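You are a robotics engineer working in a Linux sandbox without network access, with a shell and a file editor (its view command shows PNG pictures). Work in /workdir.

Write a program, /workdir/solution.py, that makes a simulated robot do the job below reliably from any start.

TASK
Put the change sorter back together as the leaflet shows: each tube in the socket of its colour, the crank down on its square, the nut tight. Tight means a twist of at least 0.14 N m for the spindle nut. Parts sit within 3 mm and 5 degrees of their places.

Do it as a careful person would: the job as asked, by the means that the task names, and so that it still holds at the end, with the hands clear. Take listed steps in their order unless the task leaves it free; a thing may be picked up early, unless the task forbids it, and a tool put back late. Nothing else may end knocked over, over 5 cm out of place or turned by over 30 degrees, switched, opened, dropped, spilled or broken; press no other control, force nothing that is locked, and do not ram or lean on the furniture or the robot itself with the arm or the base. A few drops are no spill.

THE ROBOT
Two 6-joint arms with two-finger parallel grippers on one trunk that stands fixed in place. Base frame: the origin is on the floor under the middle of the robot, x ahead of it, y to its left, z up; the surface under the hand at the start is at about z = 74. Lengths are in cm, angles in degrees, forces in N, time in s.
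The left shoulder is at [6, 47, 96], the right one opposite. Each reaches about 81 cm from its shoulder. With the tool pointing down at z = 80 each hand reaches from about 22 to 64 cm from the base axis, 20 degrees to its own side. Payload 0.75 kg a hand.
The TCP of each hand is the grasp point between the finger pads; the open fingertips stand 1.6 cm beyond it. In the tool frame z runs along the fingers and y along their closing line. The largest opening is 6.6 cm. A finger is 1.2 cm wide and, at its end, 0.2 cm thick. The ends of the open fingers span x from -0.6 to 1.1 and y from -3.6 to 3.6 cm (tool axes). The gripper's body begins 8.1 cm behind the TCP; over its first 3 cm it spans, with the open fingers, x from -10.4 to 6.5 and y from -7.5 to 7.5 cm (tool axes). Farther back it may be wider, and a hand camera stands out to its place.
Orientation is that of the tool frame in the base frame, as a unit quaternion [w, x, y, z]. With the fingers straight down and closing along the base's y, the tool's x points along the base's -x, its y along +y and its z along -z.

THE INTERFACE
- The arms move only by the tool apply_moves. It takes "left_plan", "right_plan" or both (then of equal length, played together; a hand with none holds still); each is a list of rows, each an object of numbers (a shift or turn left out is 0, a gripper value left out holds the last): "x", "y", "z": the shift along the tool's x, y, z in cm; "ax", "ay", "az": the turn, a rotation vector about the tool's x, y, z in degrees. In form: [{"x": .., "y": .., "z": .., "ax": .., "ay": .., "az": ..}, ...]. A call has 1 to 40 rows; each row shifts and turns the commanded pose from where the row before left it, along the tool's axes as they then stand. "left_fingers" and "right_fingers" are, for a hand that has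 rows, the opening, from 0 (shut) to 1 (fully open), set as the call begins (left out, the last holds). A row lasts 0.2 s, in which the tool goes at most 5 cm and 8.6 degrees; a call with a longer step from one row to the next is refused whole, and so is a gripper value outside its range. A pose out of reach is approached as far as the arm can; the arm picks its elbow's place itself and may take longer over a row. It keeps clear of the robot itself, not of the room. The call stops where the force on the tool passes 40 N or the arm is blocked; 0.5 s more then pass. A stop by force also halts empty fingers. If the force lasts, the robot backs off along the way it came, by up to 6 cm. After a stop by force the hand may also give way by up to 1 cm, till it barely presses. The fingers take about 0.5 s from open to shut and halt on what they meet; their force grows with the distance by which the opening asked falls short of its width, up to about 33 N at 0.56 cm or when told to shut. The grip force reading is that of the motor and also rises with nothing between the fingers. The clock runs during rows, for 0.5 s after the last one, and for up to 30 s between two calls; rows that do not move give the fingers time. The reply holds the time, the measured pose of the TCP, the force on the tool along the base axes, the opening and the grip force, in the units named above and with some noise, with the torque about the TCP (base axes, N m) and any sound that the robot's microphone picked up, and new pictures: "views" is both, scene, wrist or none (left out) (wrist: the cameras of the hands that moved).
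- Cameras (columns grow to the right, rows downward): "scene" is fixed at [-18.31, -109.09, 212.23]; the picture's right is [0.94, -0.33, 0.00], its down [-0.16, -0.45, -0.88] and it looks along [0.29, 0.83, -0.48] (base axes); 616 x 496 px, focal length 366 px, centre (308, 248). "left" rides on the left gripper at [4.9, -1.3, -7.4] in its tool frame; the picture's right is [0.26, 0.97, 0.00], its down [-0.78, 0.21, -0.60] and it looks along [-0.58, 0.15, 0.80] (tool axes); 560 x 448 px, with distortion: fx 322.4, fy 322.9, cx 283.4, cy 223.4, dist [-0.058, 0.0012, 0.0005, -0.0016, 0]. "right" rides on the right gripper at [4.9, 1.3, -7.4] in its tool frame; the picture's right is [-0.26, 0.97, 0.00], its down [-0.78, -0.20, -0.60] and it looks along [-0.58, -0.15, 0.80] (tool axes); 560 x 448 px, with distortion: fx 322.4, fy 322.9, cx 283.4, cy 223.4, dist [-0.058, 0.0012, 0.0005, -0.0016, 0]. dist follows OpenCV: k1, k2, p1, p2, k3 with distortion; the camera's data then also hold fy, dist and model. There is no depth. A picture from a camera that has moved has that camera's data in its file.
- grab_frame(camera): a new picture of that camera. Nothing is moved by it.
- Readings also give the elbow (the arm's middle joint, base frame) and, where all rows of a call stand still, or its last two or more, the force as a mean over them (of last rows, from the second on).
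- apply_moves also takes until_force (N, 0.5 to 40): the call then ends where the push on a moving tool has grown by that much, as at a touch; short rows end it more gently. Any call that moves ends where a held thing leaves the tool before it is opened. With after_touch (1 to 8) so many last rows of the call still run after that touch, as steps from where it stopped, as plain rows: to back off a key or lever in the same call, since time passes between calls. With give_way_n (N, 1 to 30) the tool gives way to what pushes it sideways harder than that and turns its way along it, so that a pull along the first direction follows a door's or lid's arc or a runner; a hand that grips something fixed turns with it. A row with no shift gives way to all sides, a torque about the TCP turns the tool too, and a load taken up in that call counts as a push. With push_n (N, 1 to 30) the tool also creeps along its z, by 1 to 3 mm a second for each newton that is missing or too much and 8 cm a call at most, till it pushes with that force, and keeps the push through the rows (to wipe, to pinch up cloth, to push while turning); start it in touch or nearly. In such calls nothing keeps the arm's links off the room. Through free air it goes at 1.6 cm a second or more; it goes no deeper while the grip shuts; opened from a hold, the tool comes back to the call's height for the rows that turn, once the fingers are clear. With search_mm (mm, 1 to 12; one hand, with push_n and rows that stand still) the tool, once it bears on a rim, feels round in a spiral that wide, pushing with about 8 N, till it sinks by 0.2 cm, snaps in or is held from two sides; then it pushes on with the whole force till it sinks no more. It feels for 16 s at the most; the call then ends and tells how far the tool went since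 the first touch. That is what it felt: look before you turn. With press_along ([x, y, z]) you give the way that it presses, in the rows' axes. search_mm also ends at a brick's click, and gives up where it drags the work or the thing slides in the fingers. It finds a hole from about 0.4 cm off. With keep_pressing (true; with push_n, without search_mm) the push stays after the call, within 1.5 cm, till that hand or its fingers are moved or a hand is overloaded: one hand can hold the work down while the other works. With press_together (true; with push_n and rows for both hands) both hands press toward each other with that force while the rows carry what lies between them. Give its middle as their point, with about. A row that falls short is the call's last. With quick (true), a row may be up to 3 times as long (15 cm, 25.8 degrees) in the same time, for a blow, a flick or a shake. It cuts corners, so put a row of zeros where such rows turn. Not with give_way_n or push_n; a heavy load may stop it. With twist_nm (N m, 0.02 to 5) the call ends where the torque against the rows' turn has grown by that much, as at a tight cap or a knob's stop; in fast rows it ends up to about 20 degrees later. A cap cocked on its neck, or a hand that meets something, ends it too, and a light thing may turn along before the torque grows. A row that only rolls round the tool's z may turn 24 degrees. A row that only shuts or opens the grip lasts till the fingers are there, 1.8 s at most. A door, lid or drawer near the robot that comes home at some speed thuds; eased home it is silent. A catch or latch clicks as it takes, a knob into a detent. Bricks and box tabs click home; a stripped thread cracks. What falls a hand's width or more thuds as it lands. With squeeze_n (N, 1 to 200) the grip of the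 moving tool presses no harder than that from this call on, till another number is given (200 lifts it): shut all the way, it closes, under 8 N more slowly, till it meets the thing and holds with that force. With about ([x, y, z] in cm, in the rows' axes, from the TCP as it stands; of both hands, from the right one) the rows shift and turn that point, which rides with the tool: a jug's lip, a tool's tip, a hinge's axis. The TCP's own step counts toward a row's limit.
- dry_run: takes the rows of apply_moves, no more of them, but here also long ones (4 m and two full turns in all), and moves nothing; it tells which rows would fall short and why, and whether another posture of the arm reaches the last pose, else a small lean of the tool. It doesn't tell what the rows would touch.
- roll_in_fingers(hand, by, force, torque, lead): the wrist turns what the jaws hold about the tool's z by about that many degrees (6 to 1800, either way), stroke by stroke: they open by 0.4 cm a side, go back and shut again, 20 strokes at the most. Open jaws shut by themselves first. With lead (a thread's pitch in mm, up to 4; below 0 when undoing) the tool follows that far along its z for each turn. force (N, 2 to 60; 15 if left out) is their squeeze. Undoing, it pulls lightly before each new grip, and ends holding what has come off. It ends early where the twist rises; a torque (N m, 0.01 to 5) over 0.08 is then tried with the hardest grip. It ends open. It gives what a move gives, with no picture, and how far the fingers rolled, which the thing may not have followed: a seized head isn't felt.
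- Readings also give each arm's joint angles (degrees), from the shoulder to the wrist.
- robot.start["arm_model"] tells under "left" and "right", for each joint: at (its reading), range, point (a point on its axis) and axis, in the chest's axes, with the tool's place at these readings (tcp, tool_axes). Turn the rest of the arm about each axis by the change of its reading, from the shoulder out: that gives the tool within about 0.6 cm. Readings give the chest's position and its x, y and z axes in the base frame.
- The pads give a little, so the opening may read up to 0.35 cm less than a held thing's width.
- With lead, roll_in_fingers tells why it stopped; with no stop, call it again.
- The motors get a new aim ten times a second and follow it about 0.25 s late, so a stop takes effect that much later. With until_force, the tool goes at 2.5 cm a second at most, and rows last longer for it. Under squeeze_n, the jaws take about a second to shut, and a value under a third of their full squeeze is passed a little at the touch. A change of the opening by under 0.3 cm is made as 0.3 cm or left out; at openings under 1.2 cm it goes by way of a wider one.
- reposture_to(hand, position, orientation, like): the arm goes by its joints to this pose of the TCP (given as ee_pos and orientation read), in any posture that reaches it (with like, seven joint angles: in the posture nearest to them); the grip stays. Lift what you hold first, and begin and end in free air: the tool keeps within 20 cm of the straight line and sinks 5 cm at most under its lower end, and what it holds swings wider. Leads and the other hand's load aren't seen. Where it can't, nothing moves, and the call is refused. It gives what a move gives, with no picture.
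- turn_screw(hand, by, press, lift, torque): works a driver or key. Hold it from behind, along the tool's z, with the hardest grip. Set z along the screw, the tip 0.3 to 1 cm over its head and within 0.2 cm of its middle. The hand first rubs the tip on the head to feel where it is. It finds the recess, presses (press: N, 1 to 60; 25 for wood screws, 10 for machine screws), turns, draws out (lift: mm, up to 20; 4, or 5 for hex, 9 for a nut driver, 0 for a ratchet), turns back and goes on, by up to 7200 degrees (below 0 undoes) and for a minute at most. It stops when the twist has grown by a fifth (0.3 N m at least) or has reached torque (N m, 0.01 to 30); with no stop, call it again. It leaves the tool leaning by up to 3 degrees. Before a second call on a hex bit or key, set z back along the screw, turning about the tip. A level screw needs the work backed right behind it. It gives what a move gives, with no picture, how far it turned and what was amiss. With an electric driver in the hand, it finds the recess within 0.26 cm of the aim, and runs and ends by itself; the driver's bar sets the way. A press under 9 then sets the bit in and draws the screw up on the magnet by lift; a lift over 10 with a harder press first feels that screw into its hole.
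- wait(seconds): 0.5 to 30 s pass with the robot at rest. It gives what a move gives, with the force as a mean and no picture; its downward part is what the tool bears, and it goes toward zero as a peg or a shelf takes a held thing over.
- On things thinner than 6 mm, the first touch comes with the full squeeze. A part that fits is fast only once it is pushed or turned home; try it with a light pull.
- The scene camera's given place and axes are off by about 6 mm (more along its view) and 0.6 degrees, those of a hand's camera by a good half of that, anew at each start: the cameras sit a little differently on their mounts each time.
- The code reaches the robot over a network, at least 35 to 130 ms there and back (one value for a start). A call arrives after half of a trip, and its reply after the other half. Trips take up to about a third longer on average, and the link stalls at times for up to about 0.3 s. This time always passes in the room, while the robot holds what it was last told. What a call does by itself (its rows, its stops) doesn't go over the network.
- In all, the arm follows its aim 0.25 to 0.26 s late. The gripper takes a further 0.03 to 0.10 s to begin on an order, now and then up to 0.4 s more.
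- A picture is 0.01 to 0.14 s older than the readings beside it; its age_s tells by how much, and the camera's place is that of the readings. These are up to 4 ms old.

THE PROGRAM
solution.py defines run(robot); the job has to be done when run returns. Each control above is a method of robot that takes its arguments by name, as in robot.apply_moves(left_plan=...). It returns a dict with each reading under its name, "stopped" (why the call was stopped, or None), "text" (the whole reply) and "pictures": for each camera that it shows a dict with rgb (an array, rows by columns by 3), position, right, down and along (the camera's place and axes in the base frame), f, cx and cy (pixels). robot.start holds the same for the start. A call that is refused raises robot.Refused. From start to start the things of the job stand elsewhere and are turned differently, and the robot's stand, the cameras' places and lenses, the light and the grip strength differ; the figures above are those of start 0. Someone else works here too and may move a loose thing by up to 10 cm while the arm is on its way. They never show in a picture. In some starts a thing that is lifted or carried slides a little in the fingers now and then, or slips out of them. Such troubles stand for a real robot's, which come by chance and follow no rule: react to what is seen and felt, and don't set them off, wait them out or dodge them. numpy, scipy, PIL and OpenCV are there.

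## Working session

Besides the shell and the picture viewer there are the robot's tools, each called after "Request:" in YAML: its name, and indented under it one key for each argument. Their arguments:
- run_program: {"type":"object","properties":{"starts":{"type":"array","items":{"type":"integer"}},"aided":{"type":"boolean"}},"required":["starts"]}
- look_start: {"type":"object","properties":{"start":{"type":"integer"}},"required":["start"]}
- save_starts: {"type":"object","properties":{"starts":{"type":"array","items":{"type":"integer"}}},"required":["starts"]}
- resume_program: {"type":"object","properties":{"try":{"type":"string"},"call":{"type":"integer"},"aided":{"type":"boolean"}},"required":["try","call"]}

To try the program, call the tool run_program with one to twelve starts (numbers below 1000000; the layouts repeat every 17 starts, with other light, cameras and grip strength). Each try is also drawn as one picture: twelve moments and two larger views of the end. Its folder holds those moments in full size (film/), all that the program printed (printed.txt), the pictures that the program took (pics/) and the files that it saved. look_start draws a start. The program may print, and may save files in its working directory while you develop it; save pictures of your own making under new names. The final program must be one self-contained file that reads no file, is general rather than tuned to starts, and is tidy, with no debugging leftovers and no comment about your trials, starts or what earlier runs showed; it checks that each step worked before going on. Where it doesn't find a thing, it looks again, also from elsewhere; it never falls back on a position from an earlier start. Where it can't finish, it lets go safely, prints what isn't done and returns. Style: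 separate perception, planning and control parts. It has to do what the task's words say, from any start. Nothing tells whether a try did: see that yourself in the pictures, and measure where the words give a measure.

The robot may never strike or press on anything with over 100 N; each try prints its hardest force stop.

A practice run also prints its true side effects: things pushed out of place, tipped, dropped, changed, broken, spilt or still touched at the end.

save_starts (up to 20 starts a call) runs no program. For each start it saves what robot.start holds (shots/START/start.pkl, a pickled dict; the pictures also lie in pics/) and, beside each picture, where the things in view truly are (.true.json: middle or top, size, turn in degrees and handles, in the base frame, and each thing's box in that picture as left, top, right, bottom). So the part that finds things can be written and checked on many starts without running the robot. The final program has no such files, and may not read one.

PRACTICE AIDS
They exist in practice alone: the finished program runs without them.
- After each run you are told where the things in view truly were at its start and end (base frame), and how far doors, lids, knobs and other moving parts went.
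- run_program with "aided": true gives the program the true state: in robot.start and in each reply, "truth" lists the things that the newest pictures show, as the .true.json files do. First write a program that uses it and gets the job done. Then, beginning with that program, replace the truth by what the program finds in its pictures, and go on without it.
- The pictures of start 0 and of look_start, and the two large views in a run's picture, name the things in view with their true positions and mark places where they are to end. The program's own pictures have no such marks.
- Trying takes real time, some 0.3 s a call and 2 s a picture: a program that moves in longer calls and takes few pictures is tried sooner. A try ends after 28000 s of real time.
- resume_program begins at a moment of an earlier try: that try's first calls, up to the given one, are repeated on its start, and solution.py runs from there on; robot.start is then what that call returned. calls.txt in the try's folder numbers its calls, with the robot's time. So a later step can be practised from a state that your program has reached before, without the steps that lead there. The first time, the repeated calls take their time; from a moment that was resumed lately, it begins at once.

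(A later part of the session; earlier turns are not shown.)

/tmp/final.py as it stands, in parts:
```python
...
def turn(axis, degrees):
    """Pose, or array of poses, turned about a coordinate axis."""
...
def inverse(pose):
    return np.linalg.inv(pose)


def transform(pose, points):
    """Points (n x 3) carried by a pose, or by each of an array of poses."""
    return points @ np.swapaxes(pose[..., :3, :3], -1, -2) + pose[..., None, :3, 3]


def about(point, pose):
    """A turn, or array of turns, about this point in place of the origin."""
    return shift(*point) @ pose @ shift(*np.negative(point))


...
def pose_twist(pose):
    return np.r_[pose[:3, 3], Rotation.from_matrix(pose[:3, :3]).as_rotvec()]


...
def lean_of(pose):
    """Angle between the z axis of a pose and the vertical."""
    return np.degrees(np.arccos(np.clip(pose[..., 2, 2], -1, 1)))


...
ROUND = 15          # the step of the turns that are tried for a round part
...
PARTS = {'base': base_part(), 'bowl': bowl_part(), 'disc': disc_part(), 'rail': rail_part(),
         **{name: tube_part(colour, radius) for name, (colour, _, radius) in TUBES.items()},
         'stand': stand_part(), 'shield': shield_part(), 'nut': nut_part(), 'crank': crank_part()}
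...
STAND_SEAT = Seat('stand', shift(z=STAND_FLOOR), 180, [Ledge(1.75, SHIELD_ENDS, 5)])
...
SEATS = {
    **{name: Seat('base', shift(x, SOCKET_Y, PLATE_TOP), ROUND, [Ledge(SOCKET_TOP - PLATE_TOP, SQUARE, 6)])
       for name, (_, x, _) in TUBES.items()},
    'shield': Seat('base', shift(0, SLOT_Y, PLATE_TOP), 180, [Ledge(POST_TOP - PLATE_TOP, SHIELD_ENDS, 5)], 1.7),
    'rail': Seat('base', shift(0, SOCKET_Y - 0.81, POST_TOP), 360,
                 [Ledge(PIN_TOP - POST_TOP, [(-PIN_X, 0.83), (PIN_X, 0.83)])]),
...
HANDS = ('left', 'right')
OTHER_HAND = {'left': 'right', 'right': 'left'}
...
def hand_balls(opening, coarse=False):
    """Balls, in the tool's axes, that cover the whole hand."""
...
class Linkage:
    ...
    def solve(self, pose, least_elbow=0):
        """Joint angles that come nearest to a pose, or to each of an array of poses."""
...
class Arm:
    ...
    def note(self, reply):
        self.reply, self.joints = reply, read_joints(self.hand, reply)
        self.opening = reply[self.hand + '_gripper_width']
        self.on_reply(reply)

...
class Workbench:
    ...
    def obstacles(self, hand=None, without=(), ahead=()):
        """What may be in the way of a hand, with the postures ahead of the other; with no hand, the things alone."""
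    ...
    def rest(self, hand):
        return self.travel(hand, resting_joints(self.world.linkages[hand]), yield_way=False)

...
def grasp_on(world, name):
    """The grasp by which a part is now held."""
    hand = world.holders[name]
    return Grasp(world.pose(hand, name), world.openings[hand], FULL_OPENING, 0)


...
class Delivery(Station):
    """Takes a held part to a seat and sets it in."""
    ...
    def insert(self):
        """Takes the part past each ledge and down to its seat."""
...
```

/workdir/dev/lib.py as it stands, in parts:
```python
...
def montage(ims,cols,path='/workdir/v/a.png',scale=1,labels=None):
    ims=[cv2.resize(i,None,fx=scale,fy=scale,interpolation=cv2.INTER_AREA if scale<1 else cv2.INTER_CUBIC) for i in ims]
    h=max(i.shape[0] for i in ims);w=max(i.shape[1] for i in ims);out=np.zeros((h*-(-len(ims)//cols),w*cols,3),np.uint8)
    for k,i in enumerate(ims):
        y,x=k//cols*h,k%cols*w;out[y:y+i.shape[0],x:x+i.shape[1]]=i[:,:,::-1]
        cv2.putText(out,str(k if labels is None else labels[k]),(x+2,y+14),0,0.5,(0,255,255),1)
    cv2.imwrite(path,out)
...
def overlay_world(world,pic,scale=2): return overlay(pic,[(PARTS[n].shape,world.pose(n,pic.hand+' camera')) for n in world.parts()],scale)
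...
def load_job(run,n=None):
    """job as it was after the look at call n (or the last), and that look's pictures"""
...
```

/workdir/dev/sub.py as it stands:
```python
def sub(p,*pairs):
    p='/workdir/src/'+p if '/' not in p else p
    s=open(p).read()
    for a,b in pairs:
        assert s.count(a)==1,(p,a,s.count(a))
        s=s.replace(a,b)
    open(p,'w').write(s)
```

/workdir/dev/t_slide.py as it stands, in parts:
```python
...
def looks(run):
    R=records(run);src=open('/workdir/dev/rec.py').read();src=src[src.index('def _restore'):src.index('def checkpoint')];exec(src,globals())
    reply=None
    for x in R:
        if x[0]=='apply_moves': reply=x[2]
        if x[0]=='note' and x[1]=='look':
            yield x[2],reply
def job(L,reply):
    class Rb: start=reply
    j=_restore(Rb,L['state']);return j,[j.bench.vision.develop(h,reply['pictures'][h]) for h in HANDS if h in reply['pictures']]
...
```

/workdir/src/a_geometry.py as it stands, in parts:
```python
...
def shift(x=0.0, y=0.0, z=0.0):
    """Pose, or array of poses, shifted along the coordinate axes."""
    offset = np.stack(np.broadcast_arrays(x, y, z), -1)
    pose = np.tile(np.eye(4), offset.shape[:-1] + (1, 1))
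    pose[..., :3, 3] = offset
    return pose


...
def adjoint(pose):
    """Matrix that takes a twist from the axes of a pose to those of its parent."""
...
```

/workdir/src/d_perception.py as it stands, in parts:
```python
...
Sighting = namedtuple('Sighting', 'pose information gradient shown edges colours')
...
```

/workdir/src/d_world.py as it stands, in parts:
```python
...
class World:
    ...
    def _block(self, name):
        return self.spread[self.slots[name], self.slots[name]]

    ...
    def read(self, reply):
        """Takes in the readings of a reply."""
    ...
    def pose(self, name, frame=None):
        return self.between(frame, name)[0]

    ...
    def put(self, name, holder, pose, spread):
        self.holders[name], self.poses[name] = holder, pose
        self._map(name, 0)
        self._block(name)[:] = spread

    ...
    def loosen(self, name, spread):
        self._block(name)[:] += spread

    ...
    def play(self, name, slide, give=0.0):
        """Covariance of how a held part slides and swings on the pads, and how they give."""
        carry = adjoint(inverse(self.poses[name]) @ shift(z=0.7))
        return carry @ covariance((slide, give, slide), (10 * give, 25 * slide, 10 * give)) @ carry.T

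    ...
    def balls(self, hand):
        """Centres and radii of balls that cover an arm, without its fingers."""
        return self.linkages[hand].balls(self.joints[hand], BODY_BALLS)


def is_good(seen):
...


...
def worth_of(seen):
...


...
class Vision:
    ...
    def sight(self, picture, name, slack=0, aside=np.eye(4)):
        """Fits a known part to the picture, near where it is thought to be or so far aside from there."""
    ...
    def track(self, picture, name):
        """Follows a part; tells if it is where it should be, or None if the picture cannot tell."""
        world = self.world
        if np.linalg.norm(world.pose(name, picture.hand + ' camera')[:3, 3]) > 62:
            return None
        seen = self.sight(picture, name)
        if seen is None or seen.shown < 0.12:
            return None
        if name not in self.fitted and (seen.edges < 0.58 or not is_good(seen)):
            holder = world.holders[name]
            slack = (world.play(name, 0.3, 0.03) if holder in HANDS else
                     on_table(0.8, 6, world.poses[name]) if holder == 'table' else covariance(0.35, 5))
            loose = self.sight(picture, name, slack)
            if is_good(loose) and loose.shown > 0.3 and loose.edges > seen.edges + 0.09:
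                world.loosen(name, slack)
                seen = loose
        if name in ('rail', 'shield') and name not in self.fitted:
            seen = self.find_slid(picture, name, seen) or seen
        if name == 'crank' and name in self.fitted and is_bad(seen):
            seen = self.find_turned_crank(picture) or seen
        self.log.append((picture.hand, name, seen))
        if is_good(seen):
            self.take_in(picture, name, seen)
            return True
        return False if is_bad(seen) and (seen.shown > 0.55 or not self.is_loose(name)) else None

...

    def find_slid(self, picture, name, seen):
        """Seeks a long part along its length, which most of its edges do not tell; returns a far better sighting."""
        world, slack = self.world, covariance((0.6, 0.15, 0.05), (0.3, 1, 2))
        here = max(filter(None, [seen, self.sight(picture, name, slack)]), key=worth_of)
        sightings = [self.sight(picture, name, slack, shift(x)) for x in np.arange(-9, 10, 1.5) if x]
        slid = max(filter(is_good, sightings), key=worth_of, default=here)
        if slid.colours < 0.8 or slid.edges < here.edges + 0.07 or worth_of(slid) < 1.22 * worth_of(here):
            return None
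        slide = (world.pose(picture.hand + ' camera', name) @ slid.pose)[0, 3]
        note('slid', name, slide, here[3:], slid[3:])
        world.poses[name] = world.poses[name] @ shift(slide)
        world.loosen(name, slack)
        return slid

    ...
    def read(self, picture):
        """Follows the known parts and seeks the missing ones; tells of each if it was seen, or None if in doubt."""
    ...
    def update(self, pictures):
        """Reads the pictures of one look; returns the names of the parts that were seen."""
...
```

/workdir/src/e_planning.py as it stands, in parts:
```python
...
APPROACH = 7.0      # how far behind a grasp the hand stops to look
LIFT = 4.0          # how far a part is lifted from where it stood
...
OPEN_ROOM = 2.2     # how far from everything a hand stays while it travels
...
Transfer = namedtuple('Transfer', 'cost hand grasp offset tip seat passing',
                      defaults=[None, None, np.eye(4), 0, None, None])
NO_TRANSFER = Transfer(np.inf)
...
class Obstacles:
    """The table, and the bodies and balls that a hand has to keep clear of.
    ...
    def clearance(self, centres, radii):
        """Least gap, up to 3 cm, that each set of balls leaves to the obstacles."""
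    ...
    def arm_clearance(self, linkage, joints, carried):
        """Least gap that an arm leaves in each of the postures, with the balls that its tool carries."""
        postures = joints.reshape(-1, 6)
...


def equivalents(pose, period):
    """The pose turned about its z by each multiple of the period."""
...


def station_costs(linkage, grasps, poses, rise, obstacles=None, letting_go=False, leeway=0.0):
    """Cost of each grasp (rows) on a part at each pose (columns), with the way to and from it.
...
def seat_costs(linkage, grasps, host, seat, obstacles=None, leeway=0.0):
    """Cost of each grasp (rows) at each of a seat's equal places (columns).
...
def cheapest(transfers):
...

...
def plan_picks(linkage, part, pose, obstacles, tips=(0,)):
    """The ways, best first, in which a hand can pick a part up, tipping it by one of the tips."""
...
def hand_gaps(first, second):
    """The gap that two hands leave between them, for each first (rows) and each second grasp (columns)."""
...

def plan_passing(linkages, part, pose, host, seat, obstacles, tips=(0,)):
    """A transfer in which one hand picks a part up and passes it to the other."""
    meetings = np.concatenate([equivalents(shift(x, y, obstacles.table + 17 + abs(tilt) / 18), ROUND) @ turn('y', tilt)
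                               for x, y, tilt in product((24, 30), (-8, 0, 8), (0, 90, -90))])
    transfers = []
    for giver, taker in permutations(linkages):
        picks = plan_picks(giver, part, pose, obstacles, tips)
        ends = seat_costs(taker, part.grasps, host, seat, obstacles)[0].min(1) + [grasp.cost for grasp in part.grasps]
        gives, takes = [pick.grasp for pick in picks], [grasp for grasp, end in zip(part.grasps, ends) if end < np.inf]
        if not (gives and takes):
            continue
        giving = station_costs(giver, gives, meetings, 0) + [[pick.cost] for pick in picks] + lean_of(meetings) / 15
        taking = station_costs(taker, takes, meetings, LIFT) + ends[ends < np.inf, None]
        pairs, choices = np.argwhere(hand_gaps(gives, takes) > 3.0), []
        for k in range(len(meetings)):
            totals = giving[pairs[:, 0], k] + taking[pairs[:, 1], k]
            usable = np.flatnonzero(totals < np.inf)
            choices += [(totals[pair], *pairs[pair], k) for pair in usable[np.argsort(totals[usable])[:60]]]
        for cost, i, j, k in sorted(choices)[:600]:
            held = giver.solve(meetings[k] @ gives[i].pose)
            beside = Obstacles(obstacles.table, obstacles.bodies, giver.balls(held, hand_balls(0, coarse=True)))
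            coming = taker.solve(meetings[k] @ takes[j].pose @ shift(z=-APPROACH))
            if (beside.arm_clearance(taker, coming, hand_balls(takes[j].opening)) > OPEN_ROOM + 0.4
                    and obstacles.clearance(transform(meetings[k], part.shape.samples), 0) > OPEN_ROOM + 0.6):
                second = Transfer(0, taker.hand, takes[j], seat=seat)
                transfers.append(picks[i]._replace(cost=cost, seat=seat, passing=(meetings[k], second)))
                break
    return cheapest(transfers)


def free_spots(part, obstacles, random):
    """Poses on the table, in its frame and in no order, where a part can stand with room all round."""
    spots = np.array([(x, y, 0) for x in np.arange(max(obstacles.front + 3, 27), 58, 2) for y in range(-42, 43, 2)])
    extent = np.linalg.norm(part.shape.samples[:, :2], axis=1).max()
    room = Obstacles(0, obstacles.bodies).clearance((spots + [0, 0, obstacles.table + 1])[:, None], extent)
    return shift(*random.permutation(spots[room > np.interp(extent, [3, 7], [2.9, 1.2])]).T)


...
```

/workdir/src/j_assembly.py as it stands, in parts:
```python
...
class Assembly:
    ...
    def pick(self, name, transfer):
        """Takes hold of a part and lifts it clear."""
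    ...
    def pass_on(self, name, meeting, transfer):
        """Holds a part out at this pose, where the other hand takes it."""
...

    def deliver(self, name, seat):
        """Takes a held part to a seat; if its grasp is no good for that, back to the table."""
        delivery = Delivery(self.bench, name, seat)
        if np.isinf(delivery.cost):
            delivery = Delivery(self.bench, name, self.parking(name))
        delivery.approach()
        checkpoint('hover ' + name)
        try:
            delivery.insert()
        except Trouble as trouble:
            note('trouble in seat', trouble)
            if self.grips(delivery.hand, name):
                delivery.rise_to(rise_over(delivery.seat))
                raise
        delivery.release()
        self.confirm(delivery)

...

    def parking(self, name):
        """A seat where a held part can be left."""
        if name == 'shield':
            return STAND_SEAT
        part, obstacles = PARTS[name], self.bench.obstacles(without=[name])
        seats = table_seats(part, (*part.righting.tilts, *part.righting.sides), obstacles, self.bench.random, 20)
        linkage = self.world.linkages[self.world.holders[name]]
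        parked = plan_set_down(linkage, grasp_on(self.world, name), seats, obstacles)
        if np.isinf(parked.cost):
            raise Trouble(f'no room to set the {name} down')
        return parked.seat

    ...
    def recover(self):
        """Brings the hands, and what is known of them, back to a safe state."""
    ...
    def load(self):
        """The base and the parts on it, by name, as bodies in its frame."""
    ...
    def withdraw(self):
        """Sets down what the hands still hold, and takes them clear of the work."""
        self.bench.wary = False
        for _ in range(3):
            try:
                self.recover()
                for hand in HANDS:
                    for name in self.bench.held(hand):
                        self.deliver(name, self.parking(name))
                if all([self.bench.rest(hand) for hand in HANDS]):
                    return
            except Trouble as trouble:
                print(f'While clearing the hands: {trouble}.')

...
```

```bash
cd /workdir; cat > dev/t_swing.py <<'E'
from lib import *
def notes(run):
    with open(run+'/rec.pkl','rb') as f:
        while True:
            try: x=pickle.load(f)
            except (EOFError,pickle.UnpicklingError): break
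            if x[0]=='note' and x[1]=='look': yield x[2]
for run in sys.argv[1:]:
    if not os.path.exists(run+'/rec.pkl'): continue
    cur={}
    def flush(name):
        c=cur.pop(name)
        if name=='shield' or c['bad']>=2 or abs(c['ang'])>20: print(run.split('/')[-1],name,c['n'],'grasp',c['g'],'swing %.0f'%c['ang'],'bad',c['bad'],'of',c['k'],flush=True)
    for L in notes(run):
        w=L['state']['world'];H=w['holders'];P=w['poses']
        for name in list(cur):
            if H.get(name)!=cur[name]['hand']: flush(name)
        for name,h in H.items():
            if name in PARTS and h in HANDS:
                c=cur.setdefault(name,dict(hand=h,n=L['n'],P=P[name],g=np.round(inverse(P[name])[:3,3],1),ang=0,bad=0,k=0))
                a=np.degrees(pose_twist(P[name]@inverse(c['P']))[4])
                if abs(a)>abs(c['ang']): c['ang']=a
                s=[s for hh,n,s in L['log'] if n==name]
                c['k']+=1
                if s and not any(x[1]>0.5 and x[2]>0.6 for x in [tuple(y[-3:]) if y is not None else (0,0,0) for y in s]): c['bad']+=1
    for name in list(cur): flush(name)
E
cat dev/rec.py | sed -n 1,80p; cd dev; time python3 t_swing.py ../runs/066_start433 ../runs/066_start440
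```

```text
# ---- dev only: recorder, checkpoints
import pickle as _pk, time as _tm, os as _os, glob as _gl, traceback as _tb, copy as _cp
np.set_printoptions(precision=2,suppress=True,linewidth=200)
class Rec:
    def __init__(s,robot):
        s._r=robot;s.Refused=robot.Refused;s.start=robot.start;s.n=0;s.f=open('rec.pkl','wb');s.t0=_tm.time();s._put('start',{},robot.start)
    def _put(s,name,kw,r):
        r=dict(r);s.clock=r.get('clock',0);s.last=r
        if r.get('pictures'): r['pictures']={k:{**v,'rgb':cv2.imencode('.png',v['rgb'],[cv2.IMWRITE_PNG_COMPRESSION,1])[1]} for k,v in r['pictures'].items()}
        _pk.dump((name,kw,r,_tm.time()-s.t0),s.f);s.f.flush()
    def note(s,tag,x): _pk.dump(('note',tag,x,_tm.time()-s.t0),s.f);s.f.flush()
    def __getattr__(s,name):
        def call(**kw):
            s.n+=1;r=getattr(s._r,name)(**kw);s._put(name,kw,r);return r
        return call
_G={}
def _fmt(x):
    if isinstance(x,np.ndarray) and x.shape==(6,): return '[%.2f %.2f %.2f | %.1f %.1f %.1f]'%(*x[:3],*np.degrees(x[3:]))
    return '%.2f'%x if isinstance(x,float) else str(x)
def note(*a):
    r=_G['robot'];open('log.txt','a').write('%3d %4.0f '%(r.n,r.clock)+' '.join(map(_fmt,a))+'\n')
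def _plain(o,skip=()):
    return {k:v for k,v in o.__dict__.items() if k not in skip}
def _state():
    j=_G['job'];b=j.bench;w=b.world
    return dict(world=_plain(w,['linkages']),errors={h:w.linkages[h].errors for h in HANDS},vision=_plain(b.vision,['world','lenses','log','searches','first_looks']),
      lenses={h:_plain(b.vision.lenses[h]) for h in HANDS},arms={h:_plain(b.arms[h],['robot','on_reply','nominal','reply']) for h in HANDS},
      bench=_plain(b,['robot','world','vision','arms','pictures']),job=_plain(j,['bench','world']))
def _restore(robot,S):
    class R0: pass
    r0=R0();r0.start=dict(robot.start);r0.start['pictures']={h:dict(f=1,cx=1,cy=1,rgb=np.zeros((2,2,3))) for h in HANDS}
    b=Workbench(r0);j=Assembly(b);b.robot=robot;w=b.world;w.__dict__.update(S['world']);b.vision.__dict__.update(S['vision']);b.__dict__.update(S['bench']);j.__dict__.update(S['job'])
    for h in HANDS: w.linkages[h].errors=S['errors'][h];b.vision.lenses[h].__dict__.update(S['lenses'][h]);b.arms[h].__dict__.update(S['arms'][h]);b.arms[h].robot=robot
    b.vision.rough=S['vision'].get('rough',False)
    if isinstance(b.vision.fitted,set): b.vision.fitted={n:w.pose(n,'base') for n in b.vision.fitted}
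    return j
def checkpoint(tag):
    r=_G['robot'];_pk.dump(_state(),open('cp_%d.pkl'%r.n,'wb'));note('CHECKPOINT',tag)
_look0=Workbench.look
def _look(self,*hands):
    self.vision.log=[];r=_look0(self,*hands);rb=_G['robot'];w=self.world
    rb.note('look',dict(n=rb.n,state=_state(),log=[(h,n,tuple(s)) for h,n,s in self.vision.log]))
    open('looks.txt','a').write('%3d '%rb.n+' '.join('%s:%s %.2f/%.2f/%.2f%s'%(h[0],n[:4],s.shown,s.edges,s.colours,'' if is_good(s) else '!') for h,n,s in self.vision.log)+'\n')
    return r
Workbench.look=_look
def begin(robot,resume=None):
    robot=_G['robot']=Rec(robot)
    if resume:
        robot.n=resume[1];j=_restore(robot,_pk.load(open(_gl.glob('/workdir/runs/%s*'%resume[0])[0]+'/cp_%d.pkl'%resume[1],'rb')))
    else: j=Assembly(Workbench(robot))
    _G['job']=j;return j
066_start433 shield 115 grasp [-4.5 -0.   7.4] swing 24 bad 9 of 20
066_start440 shield 139 grasp [0.  0.  7.5] swing -1 bad 0 of 6
066_start440 bowl 191 grasp [-4.4 -2.5  3.4] swing -0 bad 2 of 3
real	0m1.099s
user	0m0.699s
sys	0m0.207s
```

```bash
cd /workdir/dev; time python3 t_swing.py ../runs/0[3-6]*_start* > /tmp/swing.txt 2>&1; grep -c shield /tmp/swing.txt; echo; grep shield /tmp/swing.txt | awk '{print}' | sed 's/\[ */[/' | awk '{x=$5; gsub(/\[/,"",x); x=(x<0?-x:x); if (x>2.5 || $(NF-4)>10 || $(NF-4)<-10) print}'; echo; grep -v shield /tmp/swing.txt
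```

```text
99

041_start341 shield 174 grasp [6.  0.  7.2] swing 0 bad 0 of 1
041_start348 shield 114 grasp [4.6 0.  7.5] swing -1 bad 0 of 6
043_start341 shield 200 grasp [8.2 0.  0.8] swing -1 bad 2 of 4
045_start358 shield 186 grasp [-6.1 -0.   7.3] swing 0 bad 1 of 4
045_start363 shield 125 grasp [-4.2  0.   7.3] swing -2 bad 0 of 4
050_start110 shield 115 grasp [4.4 0.  7.5] swing -0 bad 0 of 1
050_start110 shield 183 grasp [-5.7 -0.   7.4] swing -1 bad 1 of 6
056_start365 shield 118 grasp [4.4 0.  7.7] swing 0 bad 0 of 5
056_start371 shield 118 grasp [-4.4 -0.   7.3] swing -0 bad 0 of 6
057_start382 shield 116 grasp [4.3 0.  7.1] swing -1 bad 1 of 6
059_start402 shield 162 grasp [-3.9  0.   8. ] swing 2 bad 0 of 6
059_start405 shield 117 grasp [-4.1 -0.   7.5] swing -0 bad 0 of 6
059_start409 shield 174 grasp [6.  -0.   7.5] swing -1 bad 0 of 6
061_start402 shield 132 grasp [-4.3  0.   7.5] swing -6 bad 1 of 6
064_start416 shield 117 grasp [-4.4 -0.   7.3] swing -1 bad 0 of 6
064_start422 shield 119 grasp [-4.3 -0.   7.3] swing -1 bad 0 of 6
066_start430 shield 164 grasp [-4.4 -0.   7.3] swing 0 bad 0 of 6
066_start433 shield 115 grasp [-4.5 -0.   7.4] swing 24 bad 9 of 20
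066_start439 shield 169 grasp [-4.3 -0.   7.4] swing 3 bad 0 of 6

034_start62 crank 280 grasp [-0.3 -1.8  0.4] swing 0 bad 3 of 3
041_start343 bowl 165 grasp [4.7 2.1 3.2] swing -6 bad 3 of 11
041_start344 bowl 167 grasp [1.4 4.9 3.2] swing -1 bad 2 of 7
041_start345 bowl 209 grasp [4.9 1.2 3.6] swing 8 bad 4 of 14
041_start348 bowl 164 grasp [3.7 3.4 3.4] swing -3 bad 3 of 7
041_start349 bowl 180 grasp [ 4.8 -1.6  3.3] swing 0 bad 6 of 10
041_start351 bowl 218 grasp [-4.9  1.1  3.4] swing 6 bad 2 of 13
045_start352 bowl 180 grasp [-4.9 -1.5  3.4] swing -7 bad 2 of 11
045_start353 bowl 215 grasp [4.6 2.2 3.4] swing -6 bad 7 of 15
045_start354 bowl 182 grasp [-2.2 -4.6  3.4] swing -4 bad 2 of 7
045_start355 bowl 185 grasp [4.6 2.2 3.3] swing -8 bad 2 of 10
045_start358 bowl 289 grasp [ 4.9 -1.2  3.3] swing 1 bad 2 of 3
045_start362 penny tube 96 grasp [0.1 0.  7.6] swing -1 bad 2 of 4
045_start363 bowl 293 grasp [ 0.2 -5.1  3.3] swing 1 bad 2 of 3
045_start363 bowl 311 grasp [-4.6  2.3  3.3] swing 0 bad 2 of 3
045_start363 bowl 328 grasp [-4.4  2.5  3.4] swing 0 bad 3 of 3
045_start363 bowl 362 grasp [-3.5 -3.7  3.5] swing 0 bad 3 of 3
045_start363 bowl 379 grasp [-3.5 -3.7  3.7] swing -0 bad 3 of 3
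045_start363 bowl 396 grasp [1.5 4.8 3.3] swing 1 bad 2 of 3
045_start363 bowl 413 grasp [1.1 5.  3.4] swing -0 bad 2 of 3
045_start363 bowl 430 grasp [1.2 4.9 3.3] swing -0 bad 3 of 3
049_start514 bowl 26 grasp [1.5 4.9 3.2] swing -1 bad 3 of 11
049_start515 bowl 46 grasp [5.  1.1 3.4] swing -19 bad 20 of 81
049_start515 bowl 274 grasp [4.9 1.3 3.5] swing 2 bad 2 of 65
049_start515 bowl 468 grasp [4.9 1.2 3.3] swing -6 bad 5 of 89
049_start515 bowl 734 grasp [4.9 1.2 3.4] swing -1 bad 2 of 66
049_start521 bowl 26 grasp [5.  1.1 3.2] swing -9 bad 2 of 10
050_start109 bowl 389 grasp [4.6 2.2 3.3] swing -8 bad 6 of 15
050_start112 bowl 343 grasp [-2.2 -4.6  3.1] swing -3 bad 4 of 10
050_start113 bowl 338 grasp [4.6 2.2 3.2] swing 2 bad 5 of 16
050_start113 crank 476 grasp [5.6 0.6 1.2] swing -1 bad 2 of 3
050_start115 bowl 265 grasp [1.3 4.9 3.3] swing 0 bad 3 of 3
050_start115 bowl 282 grasp [4.5 2.3 3.3] swing -16 bad 19 of 42
050_start115 crank 492 grasp [-0.2 -2.   0.4] swing -1 bad 3 of 3
054_start108 bowl 393 grasp [5.  0.9 3.3] swing -7 bad 2 of 6
056_start368 bowl 170 grasp [4.6 2.2 3.4] swing -10 bad 37 of 43
056_start369 bowl 186 grasp [-4.9 -1.5  3.3] swing -8 bad 7 of 9
056_start372 bowl 182 grasp [4.6 2.2 3.2] swing -5 bad 3 of 11
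057_start376 bowl 164 grasp [4.8 1.5 3.6] swing -4 bad 4 of 22
057_start379 bowl 183 grasp [4.9 1.2 3.4] swing 2 bad 2 of 7
057_start380 bowl 165 grasp [-2.2 -4.6  3.5] swing -4 bad 3 of 7
057_start382 bowl 179 grasp [3.7 3.4 3.1] swing -7 bad 3 of 7
057_start383 bowl 173 grasp [ 4.8 -1.6  3.3] swing 2 bad 4 of 7
057_start385 bowl 170 grasp [5.  0.8 3.3] swing -5 bad 3 of 7
057_start386 bowl 184 grasp [-4.9 -1.4  3. ] swing -3 bad 4 of 9
057_start387 bowl 199 grasp [ 3.6 -3.7  3.3] swing -1 bad 2 of 13
059_start400 bowl 167 grasp [ 4.8 -1.6  3.3] swing 1 bad 5 of 7
059_start403 bowl 236 grasp [-4.9 -1.5  3.3] swing -1 bad 2 of 25
059_start404 bowl 221 grasp [4.5 2.3 3.3] swing -5 bad 2 of 7
059_start406 bowl 168 grasp [-4.5 -2.3  3.4] swing -0 bad 3 of 3
059_start409 rail 221 grasp [-2.7 -2.4  2.4] swing 42 bad 52 of 57
059_start409 rail 396 grasp [-2.6 -2.4  2.5] swing 21 bad 1 of 12
059_start409 bowl 460 grasp [-4.6 -2.2  3.2] swing -6 bad 13 of 16
059_start411 bowl 165 grasp [4.6 2.2 3.3] swing -10 bad 3 of 8
062_start406 bowl 172 grasp [-4.6 -2.2  3.2] swing 0 bad 3 of 3
064_start413 penny tube 92 grasp [-0.1  0.   7.6] swing 0 bad 2 of 4
064_start413 bowl 184 grasp [4.9 1.2 3.5] swing 4 bad 12 of 20
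064_start414 bowl 174 grasp [-2.3 -4.6  3.3] swing -3 bad 3 of 12
064_start417 bowl 169 grasp [ 4.8 -1.6  3.4] swing 0 bad 2 of 2
064_start418 bowl 175 grasp [-1.  -4.9  3.3] swing 6 bad 4 of 17
064_start420 bowl 158 grasp [-2.5 -4.3  3.2] swing -1 bad 3 of 3
064_start421 bowl 190 grasp [4.6 2.2 3.2] swing -0 bad 8 of 8
064_start423 bowl 165 grasp [-4.5 -2.3  3.3] swing 0 bad 3 of 3
066_start430 bowl 230 grasp [-2.4 -4.5  3.3] swing -2 bad 3 of 7
066_start431 bowl 162 grasp [-2.1 -4.6  3.2] swing -3 bad 2 of 7
066_start434 bowl 166 grasp [ 4.8 -1.6  3.3] swing -1 bad 5 of 7
066_start435 bowl 173 grasp [-1.2 -4.9  3. ] swing 4 bad 2 of 11
066_start436 bowl 187 grasp [5.  0.9 3.4] swing -6 bad 3 of 7
066_start437 bowl 182 grasp [-4.8 -1.6  3.4] swing -8 bad 11 of 13
066_start438 bowl 204 grasp [4.6 2.3 3.3] swing -12 bad 2 of 8
066_start439 bowl 221 grasp [-2.2 -4.6  3.3] swing -6 bad 4 of 9
066_start440 bowl 191 grasp [-4.4 -2.5  3.4] swing -0 bad 2 of 3
real	0m27.031s
user	0m6.052s
sys	0m2.870s
```

```bash
cd /workdir; sed -n 173,200p src/d_world.py; cat > dev/t433.py <<'E'
from lib import *
run='066_start433'
j0,p0=load_job(run,115)
for n in (117,122,126):
    j,p=load_job(run,n)
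    w=j.world;v=j.bench.vision
    w.put('shield','left',j0.world.poses['shield'],j0.world._block('shield').copy())
    for pic in p:
        out=[];t=time.time()
        for a in range(-120,121,10):
            aside=inverse(w.poses['shield'])@about((0,0,0.7),turn('y',a))@w.poses['shield']
            s=v.sight(pic,'shield',w.play('shield',0.3,0.03),aside)
            if s: out.append((worth_of(s),a,s))
        out.sort(key=lambda o:-o[0])
        print(n,pic.hand,'%.1fs'%(time.time()-t))
        for wo,a,s in out[:5]:
            P=w.pose(pic.hand+' camera','left')@s.pose
            print('   ',a,'%.2f %.2f/%.2f/%.2f'%(wo,*s[3:]),'grip',inverse(P)[:3,3],'ang',np.degrees(pose_twist(P@inverse(w.poses['shield']))[3:]))
E
cd dev; python3 t433.py
```

```text
def is_good(seen):
    return seen is not None and seen.edges > 0.42 and seen.colours > np.interp(seen.edges, [0.45, 0.6], [0.5, 0.25])


def is_bad(seen):
    if seen.shown < 0.55:
        return seen.shown > 0.3 and seen.edges < 0.25
    return seen.edges < 0.4 or (seen.edges < 0.55 and seen.colours < 0.25)


def worth_of(seen):
    return seen.edges * seen.colours * seen.shown ** 0.3


def bearing_error(shape, pose):
    """Covariance of a sighting of a body at this pose in a camera's frame, of which only the bearing is trusted."""
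    middle, error = shift(*shape.centre), covariance(0.05, 3)
    sight = inverse(pose @ middle)[:3, 3]
    error[:3, :3] += np.outer(sight, sight) * 0.03 ** 2
    return adjoint(middle) @ error @ adjoint(middle).T


def in_line_with(shape, pose, bodies):
    """Those of the bodies, in a camera's frame, that may hide some of a body at this pose."""
    middle, chosen = transform(pose, shape.centre[None])[0], []
    for body, place in bodies:
        centre = transform(place, body.centre[None])[0]
        nearest = middle * np.clip(centre @ middle / (middle @ middle), 0, 1)
117 left 0.4s
    60 0.50 0.55/0.68/0.88 grip [-4.95  0.02  7.08] ang [ 0.06 58.17 -0.  ]
    40 0.50 0.56/0.67/0.88 grip [-5.06  0.03  7.14] ang [-0.07 57.69  0.03]
    70 0.50 0.54/0.68/0.88 grip [-4.68 -0.    7.01] ang [ 0.3  59.18  0.1 ]
    80 0.49 0.53/0.68/0.88 grip [-4.53  0.    7.02] ang [ 0.34 59.4   0.16]
    50 0.49 0.53/0.68/0.87 grip [-4.45  0.    7.02] ang [ 0.26 59.08  0.17]
117 right 0.5s
    40 0.60 0.72/0.71/0.93 grip [-5.21 -0.12  7.73] ang [-0.3  57.01 -0.13]
    30 0.60 0.70/0.72/0.92 grip [-5.52 -0.08  7.87] ang [-0.39 56.73 -0.05]
    50 0.58 0.73/0.67/0.95 grip [-4.77 -0.13  7.65] ang [-0.07 58.   -0.1 ]
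    90 0.58 0.74/0.66/0.95 grip [-4.88 -0.06  7.83] ang [ 0.38 59.89  0.23]
    100 0.57 0.71/0.68/0.93 grip [-4.87 -0.02  7.99] ang [ 0.46 59.94  0.42]
122 left 0.4s
    110 0.25 0.15/0.47/0.95 grip [-4.2  -0.04  6.82] ang [  0.03 114.03  -0.02]
    -90 0.25 0.30/0.37/0.96 grip [-3.41 -0.16  6.47] ang [  0.64 -85.8    0.21]
    90 0.24 0.18/0.43/0.94 grip [-4.56 -0.19  7.51] ang [ 0.08 97.3  -0.51]
    -80 0.24 0.28/0.37/0.96 grip [-3.45 -0.06  7.41] ang [  0.14 -70.4    0.19]
    100 0.24 0.16/0.44/0.94 grip [-4.36 -0.05  6.75] ang [ -0.28 111.69  -0.14]
122 right 0.3s
    80 0.27 0.43/0.51/0.69 grip [-4.53 -0.05  6.62] ang [-0.24 74.39 -0.06]
    90 0.26 0.43/0.55/0.61 grip [-4.37 -0.02  6.4 ] ang [-0.05 81.09 -0.09]
    70 0.22 0.41/0.46/0.63 grip [-4.58 -0.07  6.61] ang [-0.49 65.22 -0.37]
    -20 0.19 0.11/0.63/0.60 grip [-4.29  0.15  7.64] ang [  0.41 -24.53  -0.09]
    50 0.19 0.39/0.40/0.61 grip [-4.69 -0.18  6.85] ang [-0.85 53.95 -0.51]
126 left 0.4s
    60 0.22 0.21/0.43/0.80 grip [-5.44 -0.1   8.03] ang [-0.13 91.28 -0.2 ]
    -100 0.20 0.23/0.46/0.66 grip [-3.8  -0.04  7.53] ang [  0.02 -87.25   0.41]
    20 0.18 0.63/0.27/0.76 grip [-4.07 -0.09  7.68] ang [ 0.34 21.41 -0.01]
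    80 0.18 0.23/0.50/0.56 grip [-4.56 -0.04  6.51] ang [-0.23 96.82 -0.21]
    50 0.17 0.27/0.33/0.77 grip [-5.95 -0.17  8.19] ang [-0.1  84.58 -0.58]
126 right 0.3s
    50 0.32 0.32/0.75/0.60 grip [-4.57 -0.2   6.82] ang [-0.09 48.53  0.7 ]
    -30 0.24 0.12/0.75/0.60 grip [-4.13 -0.02  7.61] ang [ -0.05 -30.18   0.12]
    -40 0.24 0.11/0.77/0.60 grip [-4.04  0.03  7.6 ] ang [  0.16 -39.98  -0.04]
    20 0.24 0.21/0.63/0.60 grip [-4.57 -0.19  7.24] ang [-0.38 19.72  0.43]
    -50 0.23 0.09/0.79/0.60 grip [-3.89  0.09  7.62] ang [  0.38 -48.84  -0.07]
```

```bash
cd /workdir; cat > /tmp/ed.py <<'E'
import sys;sys.path.insert(0,'/workdir/dev')
from sub import sub
sub('d_world.py',
("""        if name in ('rail', 'shield') and name not in self.fitted:
            seen = self.find_slid(picture, name, seen) or seen
""","""        if world.holders[name] in HANDS and not is_good(seen):
            seen = self.find_swung(picture, name, seen) or seen
        if name in ('rail', 'shield') and name not in self.fitted:
            seen = self.find_slid(picture, name, seen) or seen
"""),
("""    def find_slid(self, picture, name, seen):
""","""    def find_swung(self, picture, name, seen):
        \"\"\"Seeks a held part all round the axis of the pads; returns a far better sighting.\"\"\"
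        world = self.world
        held, slack = world.poses[name], world.play(name, 0.3, 0.03)
        swings = inverse(held) @ about(PAD_MIDDLE, turn('y', np.arange(-100, 101, 20))) @ held
        sightings = [self.sight(picture, name, slack, swing) for swing in swings]
        swung = max(filter(is_good, sightings), key=worth_of, default=seen)
        if swung.shown < 0.4 or swung.edges < 0.6 or swung.colours < 0.8 or worth_of(swung) < 2 * worth_of(seen):
            return None
        angle = pose_twist(world.pose(picture.hand + ' camera', world.holders[name]) @ swung.pose @ inverse(held))[4]
        note('swung', name, np.degrees(angle), seen[3:], swung[3:])
        world.poses[name] = about(PAD_MIDDLE, turn('y', np.degrees(angle))) @ held
        world.loosen(name, world.play(name, 0.3, 0.03))
        return swung

    def find_slid(self, picture, name, seen):
"""),
("if slid.colours < 0.8 or slid.edges < here.edges + 0.07 or","if slid.colours < 0.8 or slid.edges < max(here.edges + 0.07, 0.55) or"),
("carry = adjoint(inverse(self.poses[name]) @ shift(z=0.7))","carry = adjoint(inverse(self.poses[name]) @ shift(*PAD_MIDDLE))"),
)
E
cat dev/sub.py; grep -n "^def about" -A5 src/a_geometry.py; grep -n "^def pose_twist" -A10 src/a_geometry.py; sed -n 1,60p src/c_robot.py
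```

```text
def sub(p,*pairs):
    p='/workdir/src/'+p if '/' not in p else p
    s=open(p).read()
    for a,b in pairs:
        assert s.count(a)==1,(p,a,s.count(a))
        s=s.replace(a,b)
    open(p,'w').write(s)
49:def about(point, pose):
50-    """A turn, or array of turns, about this point in place of the origin."""
51-    return shift(*point) @ pose @ shift(*np.negative(point))
52-
53-
54-def twist_pose(twist):
60:def pose_twist(pose):
61-    return np.r_[pose[:3, 3], Rotation.from_matrix(pose[:3, :3]).as_rotvec()]
62-
63-
64-def adjoint(pose):
65-    """Matrix that takes a twist from the axes of a pose to those of its parent."""
66-    rotation = pose[:3, :3]
67-    matrix = np.zeros((6, 6))
68-    matrix[:3, :3] = matrix[3:, 3:] = rotation
69-    matrix[:3, 3:] = np.cross(pose[:3, 3], rotation.T).T
70-    return matrix

# =============================================================================
# Model of the robot
# =============================================================================

HANDS = ('left', 'right')
OTHER_HAND = {'left': 'right', 'right': 'left'}
SIDE = {'left': 1, 'right': -1}
SHOULDER = {'left': np.array([6, 47, 96.0]), 'right': np.array([6, -47, 96.0])}
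ELBOW_OFFSET, LINK_LENGTH, HAND_LENGTH = 5.955, 30.0, 19.975
UPPER_ARM, KINK = np.hypot(ELBOW_OFFSET, LINK_LENGTH), np.arctan2(ELBOW_OFFSET, LINK_LENGTH)
JOINT_AXES = 'zyyzyz'
LINKS = [shift(), shift(ELBOW_OFFSET, 0, LINK_LENGTH), shift(z=LINK_LENGTH),
         shift(), shift(), shift(z=HAND_LENGTH)]
# The working range keeps away from the joint stops and the singular postures.
JOINT_LOW = np.array([-110, -70, 25, -120, 8, -170.0])
JOINT_HIGH = np.array([110, 70, 150, 120, 123, 170.0])
# Torque, in N cm, that bends each joint by a degree.
JOINT_STIFFNESS = np.array([140, 140, 140, 35, 35, 35])
FULL_OPENING = 6.6
CAMERA_MOUNT = {'left': twist_pose([4.8351, -1.3047, -7.3153, -0.5433, -0.4182, 1.2638]),
                'right': twist_pose([4.8365, 1.3097, -7.4198, -0.4483, -0.5821, 1.7600])}

# Sections of a finger: z, then the spans in x and, from the pad outward, in y.
FINGER_SECTIONS = np.array([[1.62, -0.26, 0.74, 0.00, 0.15], [-3.5, -2.10, 1.80, 0.50, 2.47],
                            [-4.4, -2.50, 2.60, 0.55, 2.55], [-5.1, -2.70, 2.65, 0.55, 2.55],
                            [-7.3, -2.00, 1.90, 0.55, 2.55]])
# Balls that cover the gripper's body and the wrist: x, y, z, radius.
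BODY_BALLS = np.array(
    [(x, y, -8.6, 1.8) for x in (-1.1, 1.5) for y in np.linspace(-6.4, 6.4, 7)]
    + [(x, y, z, 1.7) for x, z in ((5.4, -8.0), (4.0, -9.5)) for y in (-1.4, 1.4)]
    + [(x, y, -11.7, 2.7) for x in (-9.7, -7.2, -4.7) for y in (-1.0, 1.0)]
    + [(-0.7, 0, -12.0, 3.6), (0, 0, -16.0, 4.0), (0, 0, -20.0, 4.2)])
# The plate that both arms stand on.
PLINTH = Shape(9, Box((-30, 18.5), (-70, 70), (70, 82.5), BLACK))


def joint_margin(joints):
    """Degrees left to the nearest end of the working range."""
    return np.minimum(joints - JOINT_LOW, JOINT_HIGH - joints).min(-1)


def spare_reach(joints):
    """How much farther from the shoulder the wrist can go."""
    def reach(elbow):
        return (UPPER_ARM + LINK_LENGTH) * np.cos((np.radians(elbow) - KINK) / 2)

    return reach(JOINT_LOW[2]) - reach(joints[..., 2])


def joint_loads(joints):
    """Lever of the arm's weight at each joint, as a share of its greatest."""
    q = np.radians(np.moveaxis(joints, -1, 0))
    upper, fore = np.sin(q[1] + 0.2), np.sin(q[1] + q[2])
    reach = np.cos(q[1] + q[2]) * np.cos(q[3]) * np.sin(q[4]) + fore * np.cos(q[4])
    roll = -fore * np.sin(q[3]) * np.sin(q[4])
    pitch = fore * np.cos(q[3]) * np.cos(q[4]) + np.cos(q[1] + q[2]) * np.sin(q[4])
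    return np.stack([0 * fore, 0.55 * upper + 0.38 * fore + 0.07 * reach,
                     0.85 * fore + 0.15 * reach, roll, pitch, 0 * fore], -1)
```

```bash
cd /workdir; cat >> /tmp/ed.py <<'E'
sub('c_robot.py',("FULL_OPENING = 6.6\n","FULL_OPENING, PAD_MIDDLE = 6.6, (0, 0, 0.7)\n"))
E
python3 /tmp/ed.py; cat > dev/t_swung.py <<'E'
from t_slide import *
for run in sys.argv[1:]:
    cnt=0;prev=None
    if not os.path.exists(run+'/rec.pkl'): continue
    for L,reply in looks(run):
        H=L['state']['world']['holders']
        names={(h,n) for h,n,s in L['log'] if H.get(n) in HANDS and not is_good(Sighting(*s))}
        if names:
            j,pics=job(L,reply);v=j.bench.vision;w=j.world
            for p in pics:
                for h,name in names:
                    if h!=p.hand: continue
                    if prev and prev['world']['holders'].get(name)==H[name]: w.poses[name]=prev['world']['poses'][name]
                    s0=v.sight(p,name)
                    if not s0 or s0.shown<0.12 or is_good(s0): continue
                    cnt+=1;held=w.poses[name]
                    ss=[v.sight(p,name,w.play(name,0.3,0.03),sw) for sw in inverse(held)@about(PAD_MIDDLE,turn('y',np.arange(-100,101,20)))@held]
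                    s=max(filter(is_good,ss),key=worth_of,default=None)
                    if s and s.edges>0.5 and worth_of(s)>1.3*worth_of(s0):
                        a=np.degrees(pose_twist(w.pose(p.hand+' camera',H[name])@s.pose@inverse(held))[4])
                        ok=not(s.shown < 0.4 or s.edges < 0.6 or s.colours < 0.8 or worth_of(s) < 2 * worth_of(s0))
                        print(run[-12:],L['n'],p.hand,name,H[name],'%.2f/%.2f/%.2f'%s0[3:],'-> %.0f'%a,'%.2f/%.2f/%.2f'%s[3:],'TAKEN' if ok else '',flush=True)
        prev=L['state']
    print(run,cnt,flush=True)
E
grep -n "Sighting" src/d_perception.py | head -3; cd dev; (timeout 550 python3 t_swung.py ../runs/066_* ../runs/059_* ../runs/050_* > /tmp/sw1.txt 2>&1 &) ; timeout 550 python3 t_swung.py ../runs/064_* ../runs/057_* ../runs/056_* ../runs/045_* > /tmp/sw2.txt 2>&1; sleep 20; grep -v "^\.\./" /tmp/sw1.txt /tmp/sw2.txt; cat /tmp/sw?.txt | grep "^\.\./" | awk '{n++; s+=$2} END {print n, s}'
```

```text
23:Sighting = namedtuple('Sighting', 'pose information gradient shown edges colours')
219:    return Sighting(pose, information, prior @ (strain + step), found.shown,
/tmp/sw1.txt:066_start433 117 left shield left 0.32/0.25/0.61 -> 57 0.57/0.69/0.89 TAKEN
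/tmp/sw1.txt:066_start433 138 right shield left 0.56/0.18/0.01 -> 65 0.03/0.60/0.60 
/tmp/sw1.txt:066_start433 158 left shield left 0.31/0.21/0.72 -> 59 0.10/0.54/0.81 
/tmp/sw1.txt:066_start433 162 right shield left 0.46/0.23/0.00 -> 21 0.22/0.51/0.60 
/tmp/sw1.txt:066_start433 166 right shield left 0.53/0.44/0.00 -> 5 0.47/0.63/1.00 TAKEN
/tmp/sw1.txt:066_start433 170 right shield left 0.53/0.41/0.00 -> 5 0.50/0.60/1.00 TAKEN
/tmp/sw1.txt:066_start433 174 right shield left 0.52/0.36/0.00 -> 6 0.49/0.63/1.00 TAKEN
/tmp/sw1.txt:066_start433 178 right shield left 0.57/0.64/0.00 -> 7 0.46/0.63/1.00 TAKEN
/tmp/sw1.txt:066_start433 184 right shield left 0.49/0.36/0.17 -> 5 0.49/0.61/1.00 TAKEN
/tmp/sw1.txt:066_start440 101 right penny tube left 0.44/0.67/0.16 -> 0 0.41/0.74/0.33 
/tmp/sw1.txt:059_start398 143 right rail left 0.89/0.66/0.12 -> -58 0.81/0.54/0.60 
/tmp/sw2.txt:057_start376 102 right penny tube left 0.37/0.67/0.13 -> -3 0.35/0.71/0.31 
/tmp/sw2.txt:057_start376 199 right bowl right 0.25/0.39/0.51 -> 1 0.25/0.60/0.94 
/tmp/sw2.txt:056_start372 99 right penny tube left 0.45/0.42/0.17 -> 1 0.42/0.58/0.30 
/tmp/sw2.txt:056_start372 103 right penny tube left 0.41/0.61/0.14 -> -17 0.22/0.57/0.41 
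/tmp/sw2.txt:045_start362 149 left rail left 0.25/0.34/0.88 -> -1 0.26/0.64/0.97 
/tmp/sw2.txt:045_start362 249 left crank right 0.73/0.66/0.00 -> -2 0.75/0.66/0.26 
/tmp/sw2.txt:045_start362 255 left crank right 0.73/0.67/0.00 -> -3 0.72/0.68/0.32 
/tmp/sw2.txt:045_start363 398 left bowl left 0.30/0.51/0.20 -> 2 0.29/0.75/0.58 
80 539
```

```bash
cd /workdir; grep -h "station shield stand.*inf\|station shield base.*inf" runs/*/log.txt | wc -l;  grep -l "station shield stand.*inf" runs/*/log.txt; cat > /tmp/ed.py <<'E'
import sys;sys.path.insert(0,'/workdir/dev')
from sub import sub
s=open('/workdir/src/e_planning.py').read()
old=s[s.index('def plan_passing('):s.index('def free_spots(')]
new='''def plan_meeting(giver, picks, taker, part, host, seat, obstacles, worst=np.inf):
    """The best of a giver's picks after which it can pass the part to the taker.

    worst is the most that the taker's grasp costs at the seat, even if it is no good there.
    """
    meetings = np.concatenate([equivalents(shift(x, y, obstacles.table + 17 + abs(tilt) / 18), ROUND) @ turn('y', tilt)
                               for x, y, tilt in product((24, 30), (-8, 0, 8), (0, 90, -90))])
    ends = seat_costs(taker, part.grasps, host, seat, obstacles)[0].min(1).clip(0, worst)
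    ends += [grasp.cost for grasp in part.grasps]
    gives, takes = [pick.grasp for pick in picks], [grasp for grasp, end in zip(part.grasps, ends) if end < np.inf]
    if not (gives and takes):
        return NO_TRANSFER
    giving = station_costs(giver, gives, meetings, 0) + [[pick.cost] for pick in picks] + lean_of(meetings) / 15
    taking = station_costs(taker, takes, meetings, LIFT) + ends[ends < np.inf, None]
    pairs, choices = np.argwhere(hand_gaps(gives, takes) > 3.0), []
    for k in range(len(meetings)):
        totals = giving[pairs[:, 0], k] + taking[pairs[:, 1], k]
        usable = np.flatnonzero(totals < np.inf)
        choices += [(totals[pair], *pairs[pair], k) for pair in usable[np.argsort(totals[usable])[:60]]]
    for cost, i, j, k in sorted(choices)[:600]:
        held = giver.solve(meetings[k] @ gives[i].pose)
        beside = Obstacles(obstacles.table, obstacles.bodies, giver.balls(held, hand_balls(0, coarse=True)))
        coming = taker.solve(meetings[k] @ takes[j].pose @ shift(z=-APPROACH))
        if (beside.arm_clearance(taker, coming, hand_balls(takes[j].opening)) > OPEN_ROOM + 0.4
                and obstacles.clearance(transform(meetings[k], part.shape.samples), 0) > OPEN_ROOM + 0.6):
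            second = Transfer(0, taker.hand, takes[j], seat=seat)
            return picks[i]._replace(cost=cost, seat=seat, passing=(meetings[k], second))
    return NO_TRANSFER


def plan_passing(linkages, part, pose, host, seat, obstacles, tips=(0,)):
    """A transfer in which one hand picks a part up and passes it to the other."""
    return cheapest(plan_meeting(giver, plan_picks(giver, part, pose, obstacles, tips), taker, part, host, seat,
                                 obstacles) for giver, taker in permutations(linkages))


'''
sub('e_planning.py',(old,new))
sub('j_assembly.py',
('''    def deliver(self, name, seat):
        """Takes a held part to a seat; if its grasp is no good for that, back to the table."""
        delivery = Delivery(self.bench, name, seat)
        if np.isinf(delivery.cost):
            delivery = Delivery(self.bench, name, self.parking(name))
''','''    def change_hands(self, name):
        """Passes a held part to the other hand, for a better grasp; tells if there was a way."""
        world, hand, seat = self.world, self.world.holders[name], SEATS[name]
        transfer = plan_meeting(world.linkages[hand], [Transfer(0, hand, grasp_on(world, name))],
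                                world.linkages[OTHER_HAND[hand]], PARTS[name], world.pose(seat.host), seat,
                                self.bench.obstacles(without=[name]), 60)
        note('change hands', name, transfer.cost)
        if transfer.passing:
            self.pass_on(name, *transfer.passing)
        return bool(transfer.passing)

    def deliver(self, name, seat):
        """Takes a held part to a seat; if its grasp is no good for that, back to the table or to the other hand."""
        delivery = Delivery(self.bench, name, seat)
        if np.isinf(delivery.cost):
            delivery = Delivery(self.bench, name, self.parking(name))
        if np.isinf(delivery.cost) and self.change_hands(name):
            return
'''),
('''    def parking(self, name):
        """A seat where a held part can be left."""
        if name == 'shield':
''','''    def parking(self, name, may_lie=False):
        """A seat where a held part can be left; the shield's is its stand, unless it may lie flat."""
        if name == 'shield' and not may_lie:
'''),
('''        for _ in range(3):
            try:
                self.recover()
                for hand in HANDS:
                    for name in self.bench.held(hand):
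                        self.deliver(name, self.parking(name))
                if all([self.bench.rest(hand) for hand in HANDS]):
''','''        for attempt in range(5):
            try:
                self.recover()
                for hand in HANDS:
                    for name in self.bench.held(hand):
                        self.deliver(name, self.parking(name, attempt > 1))
                if not any(map(self.bench.held, HANDS)) and all([self.bench.rest(hand) for hand in HANDS]):
'''))
E
python3 /tmp/ed.py; cat > dev/t433.py <<'E'
from lib import *
run='066_start433'
j0,p0=load_job(run,115)
j,p=load_job(run,117)
w=j.world;v=j.bench.vision;b=j.bench
w.put('shield','left',j0.world.poses['shield'],j0.world._block('shield').copy())
print(v.update(p), inverse(w.poses['shield'])[:3,3], v.log[-1][:2])
montage([overlay_world(w,pic,1.4) for pic in p],2)
P=w.poses['shield']
for extra in (0,20,-20,-100,-120):
    w.poses['shield']=about(PAD_MIDDLE,turn('y',extra))@P
    print(extra,[Delivery(b,'shield',s).cost for s in (SEATS['shield'],STAND_SEAT)])
    t=time.time();seat=SEATS['shield']
    tr=plan_meeting(w.linkages['left'],[Transfer(0,'left',grasp_on(w,'shield'))],w.linkages['right'],PARTS['shield'],w.pose('base'),seat,b.obstacles(without=['shield']),60)
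    print('  pass',tr.cost,'%.1fs'%(time.time()-t),tr.passing and (tr.passing[0][:3,3],lean_of(tr.passing[0]),tr.passing[1].grasp.pose[:3,3]))
    try: s=j.parking('shield',True);print('  lie',s.pose[:3,3],lean_of(s.stance))
    except Trouble as e: print(e)
E
cd dev; python3 t433.py
```

```text
36
runs/066_start433/log.txt
swung shield 57.70401139836655 (0.32786885245901637, np.float64(0.20744385881021288), np.float32(0.5483871)) (0.5690866510538641, np.float64(0.6794687713738525), np.float32(0.8624507))
{'bowl', 'stand', 'nut', 'rail', 'penny tube', 'shield', 'dime tube', 'crank', 'quarter tube', 'base', 'nickel tube', 'disc'} [-5.11 -0.01  7.29] ('right', 'shield')
station shield base left inf 0.0
station shield stand left inf 0.0
0 [np.float64(inf), np.float64(inf)]
  pass 4.995274311816113 0.7s (array([24.  , -8.  , 90.99]), np.float64(0.0), array([ 2.12, -0.  ,  7.5 ]))
no room to set the shield down
station shield base left inf 0.0
station shield stand left inf 0.0
20 [np.float64(inf), np.float64(inf)]
  pass 11.34960325240288 0.7s (array([30.  ,  0.  , 90.99]), np.float64(0.0), array([ 2.16, -0.  ,  7.48]))
no room to set the shield down
station shield base left inf 0.0
station shield stand left inf 0.0
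-20 [np.float64(inf), np.float64(inf)]
  pass 4.379752910239623 0.7s (array([24.  ,  0.  , 90.99]), np.float64(0.0), array([ 2.12, -0.  ,  7.5 ]))
  lie [44.48 36.    0.  ] 0.0
station shield base left inf 0.0
station shield stand left inf 0.0
-100 [np.float64(inf), np.float64(inf)]
  pass 67.55351275725648 0.6s (array([24.  ,  8.  , 90.99]), np.float64(0.0), array([4.5 , 0.  , 7.12]))
  lie [44.48 38.    0.  ] 0.0
station shield base left inf 0.0
station shield stand left inf 0.0
-120 [np.float64(inf), np.float64(inf)]
  pass inf 0.6s None
  lie [34.48 22.    0.  ] 0.0
```

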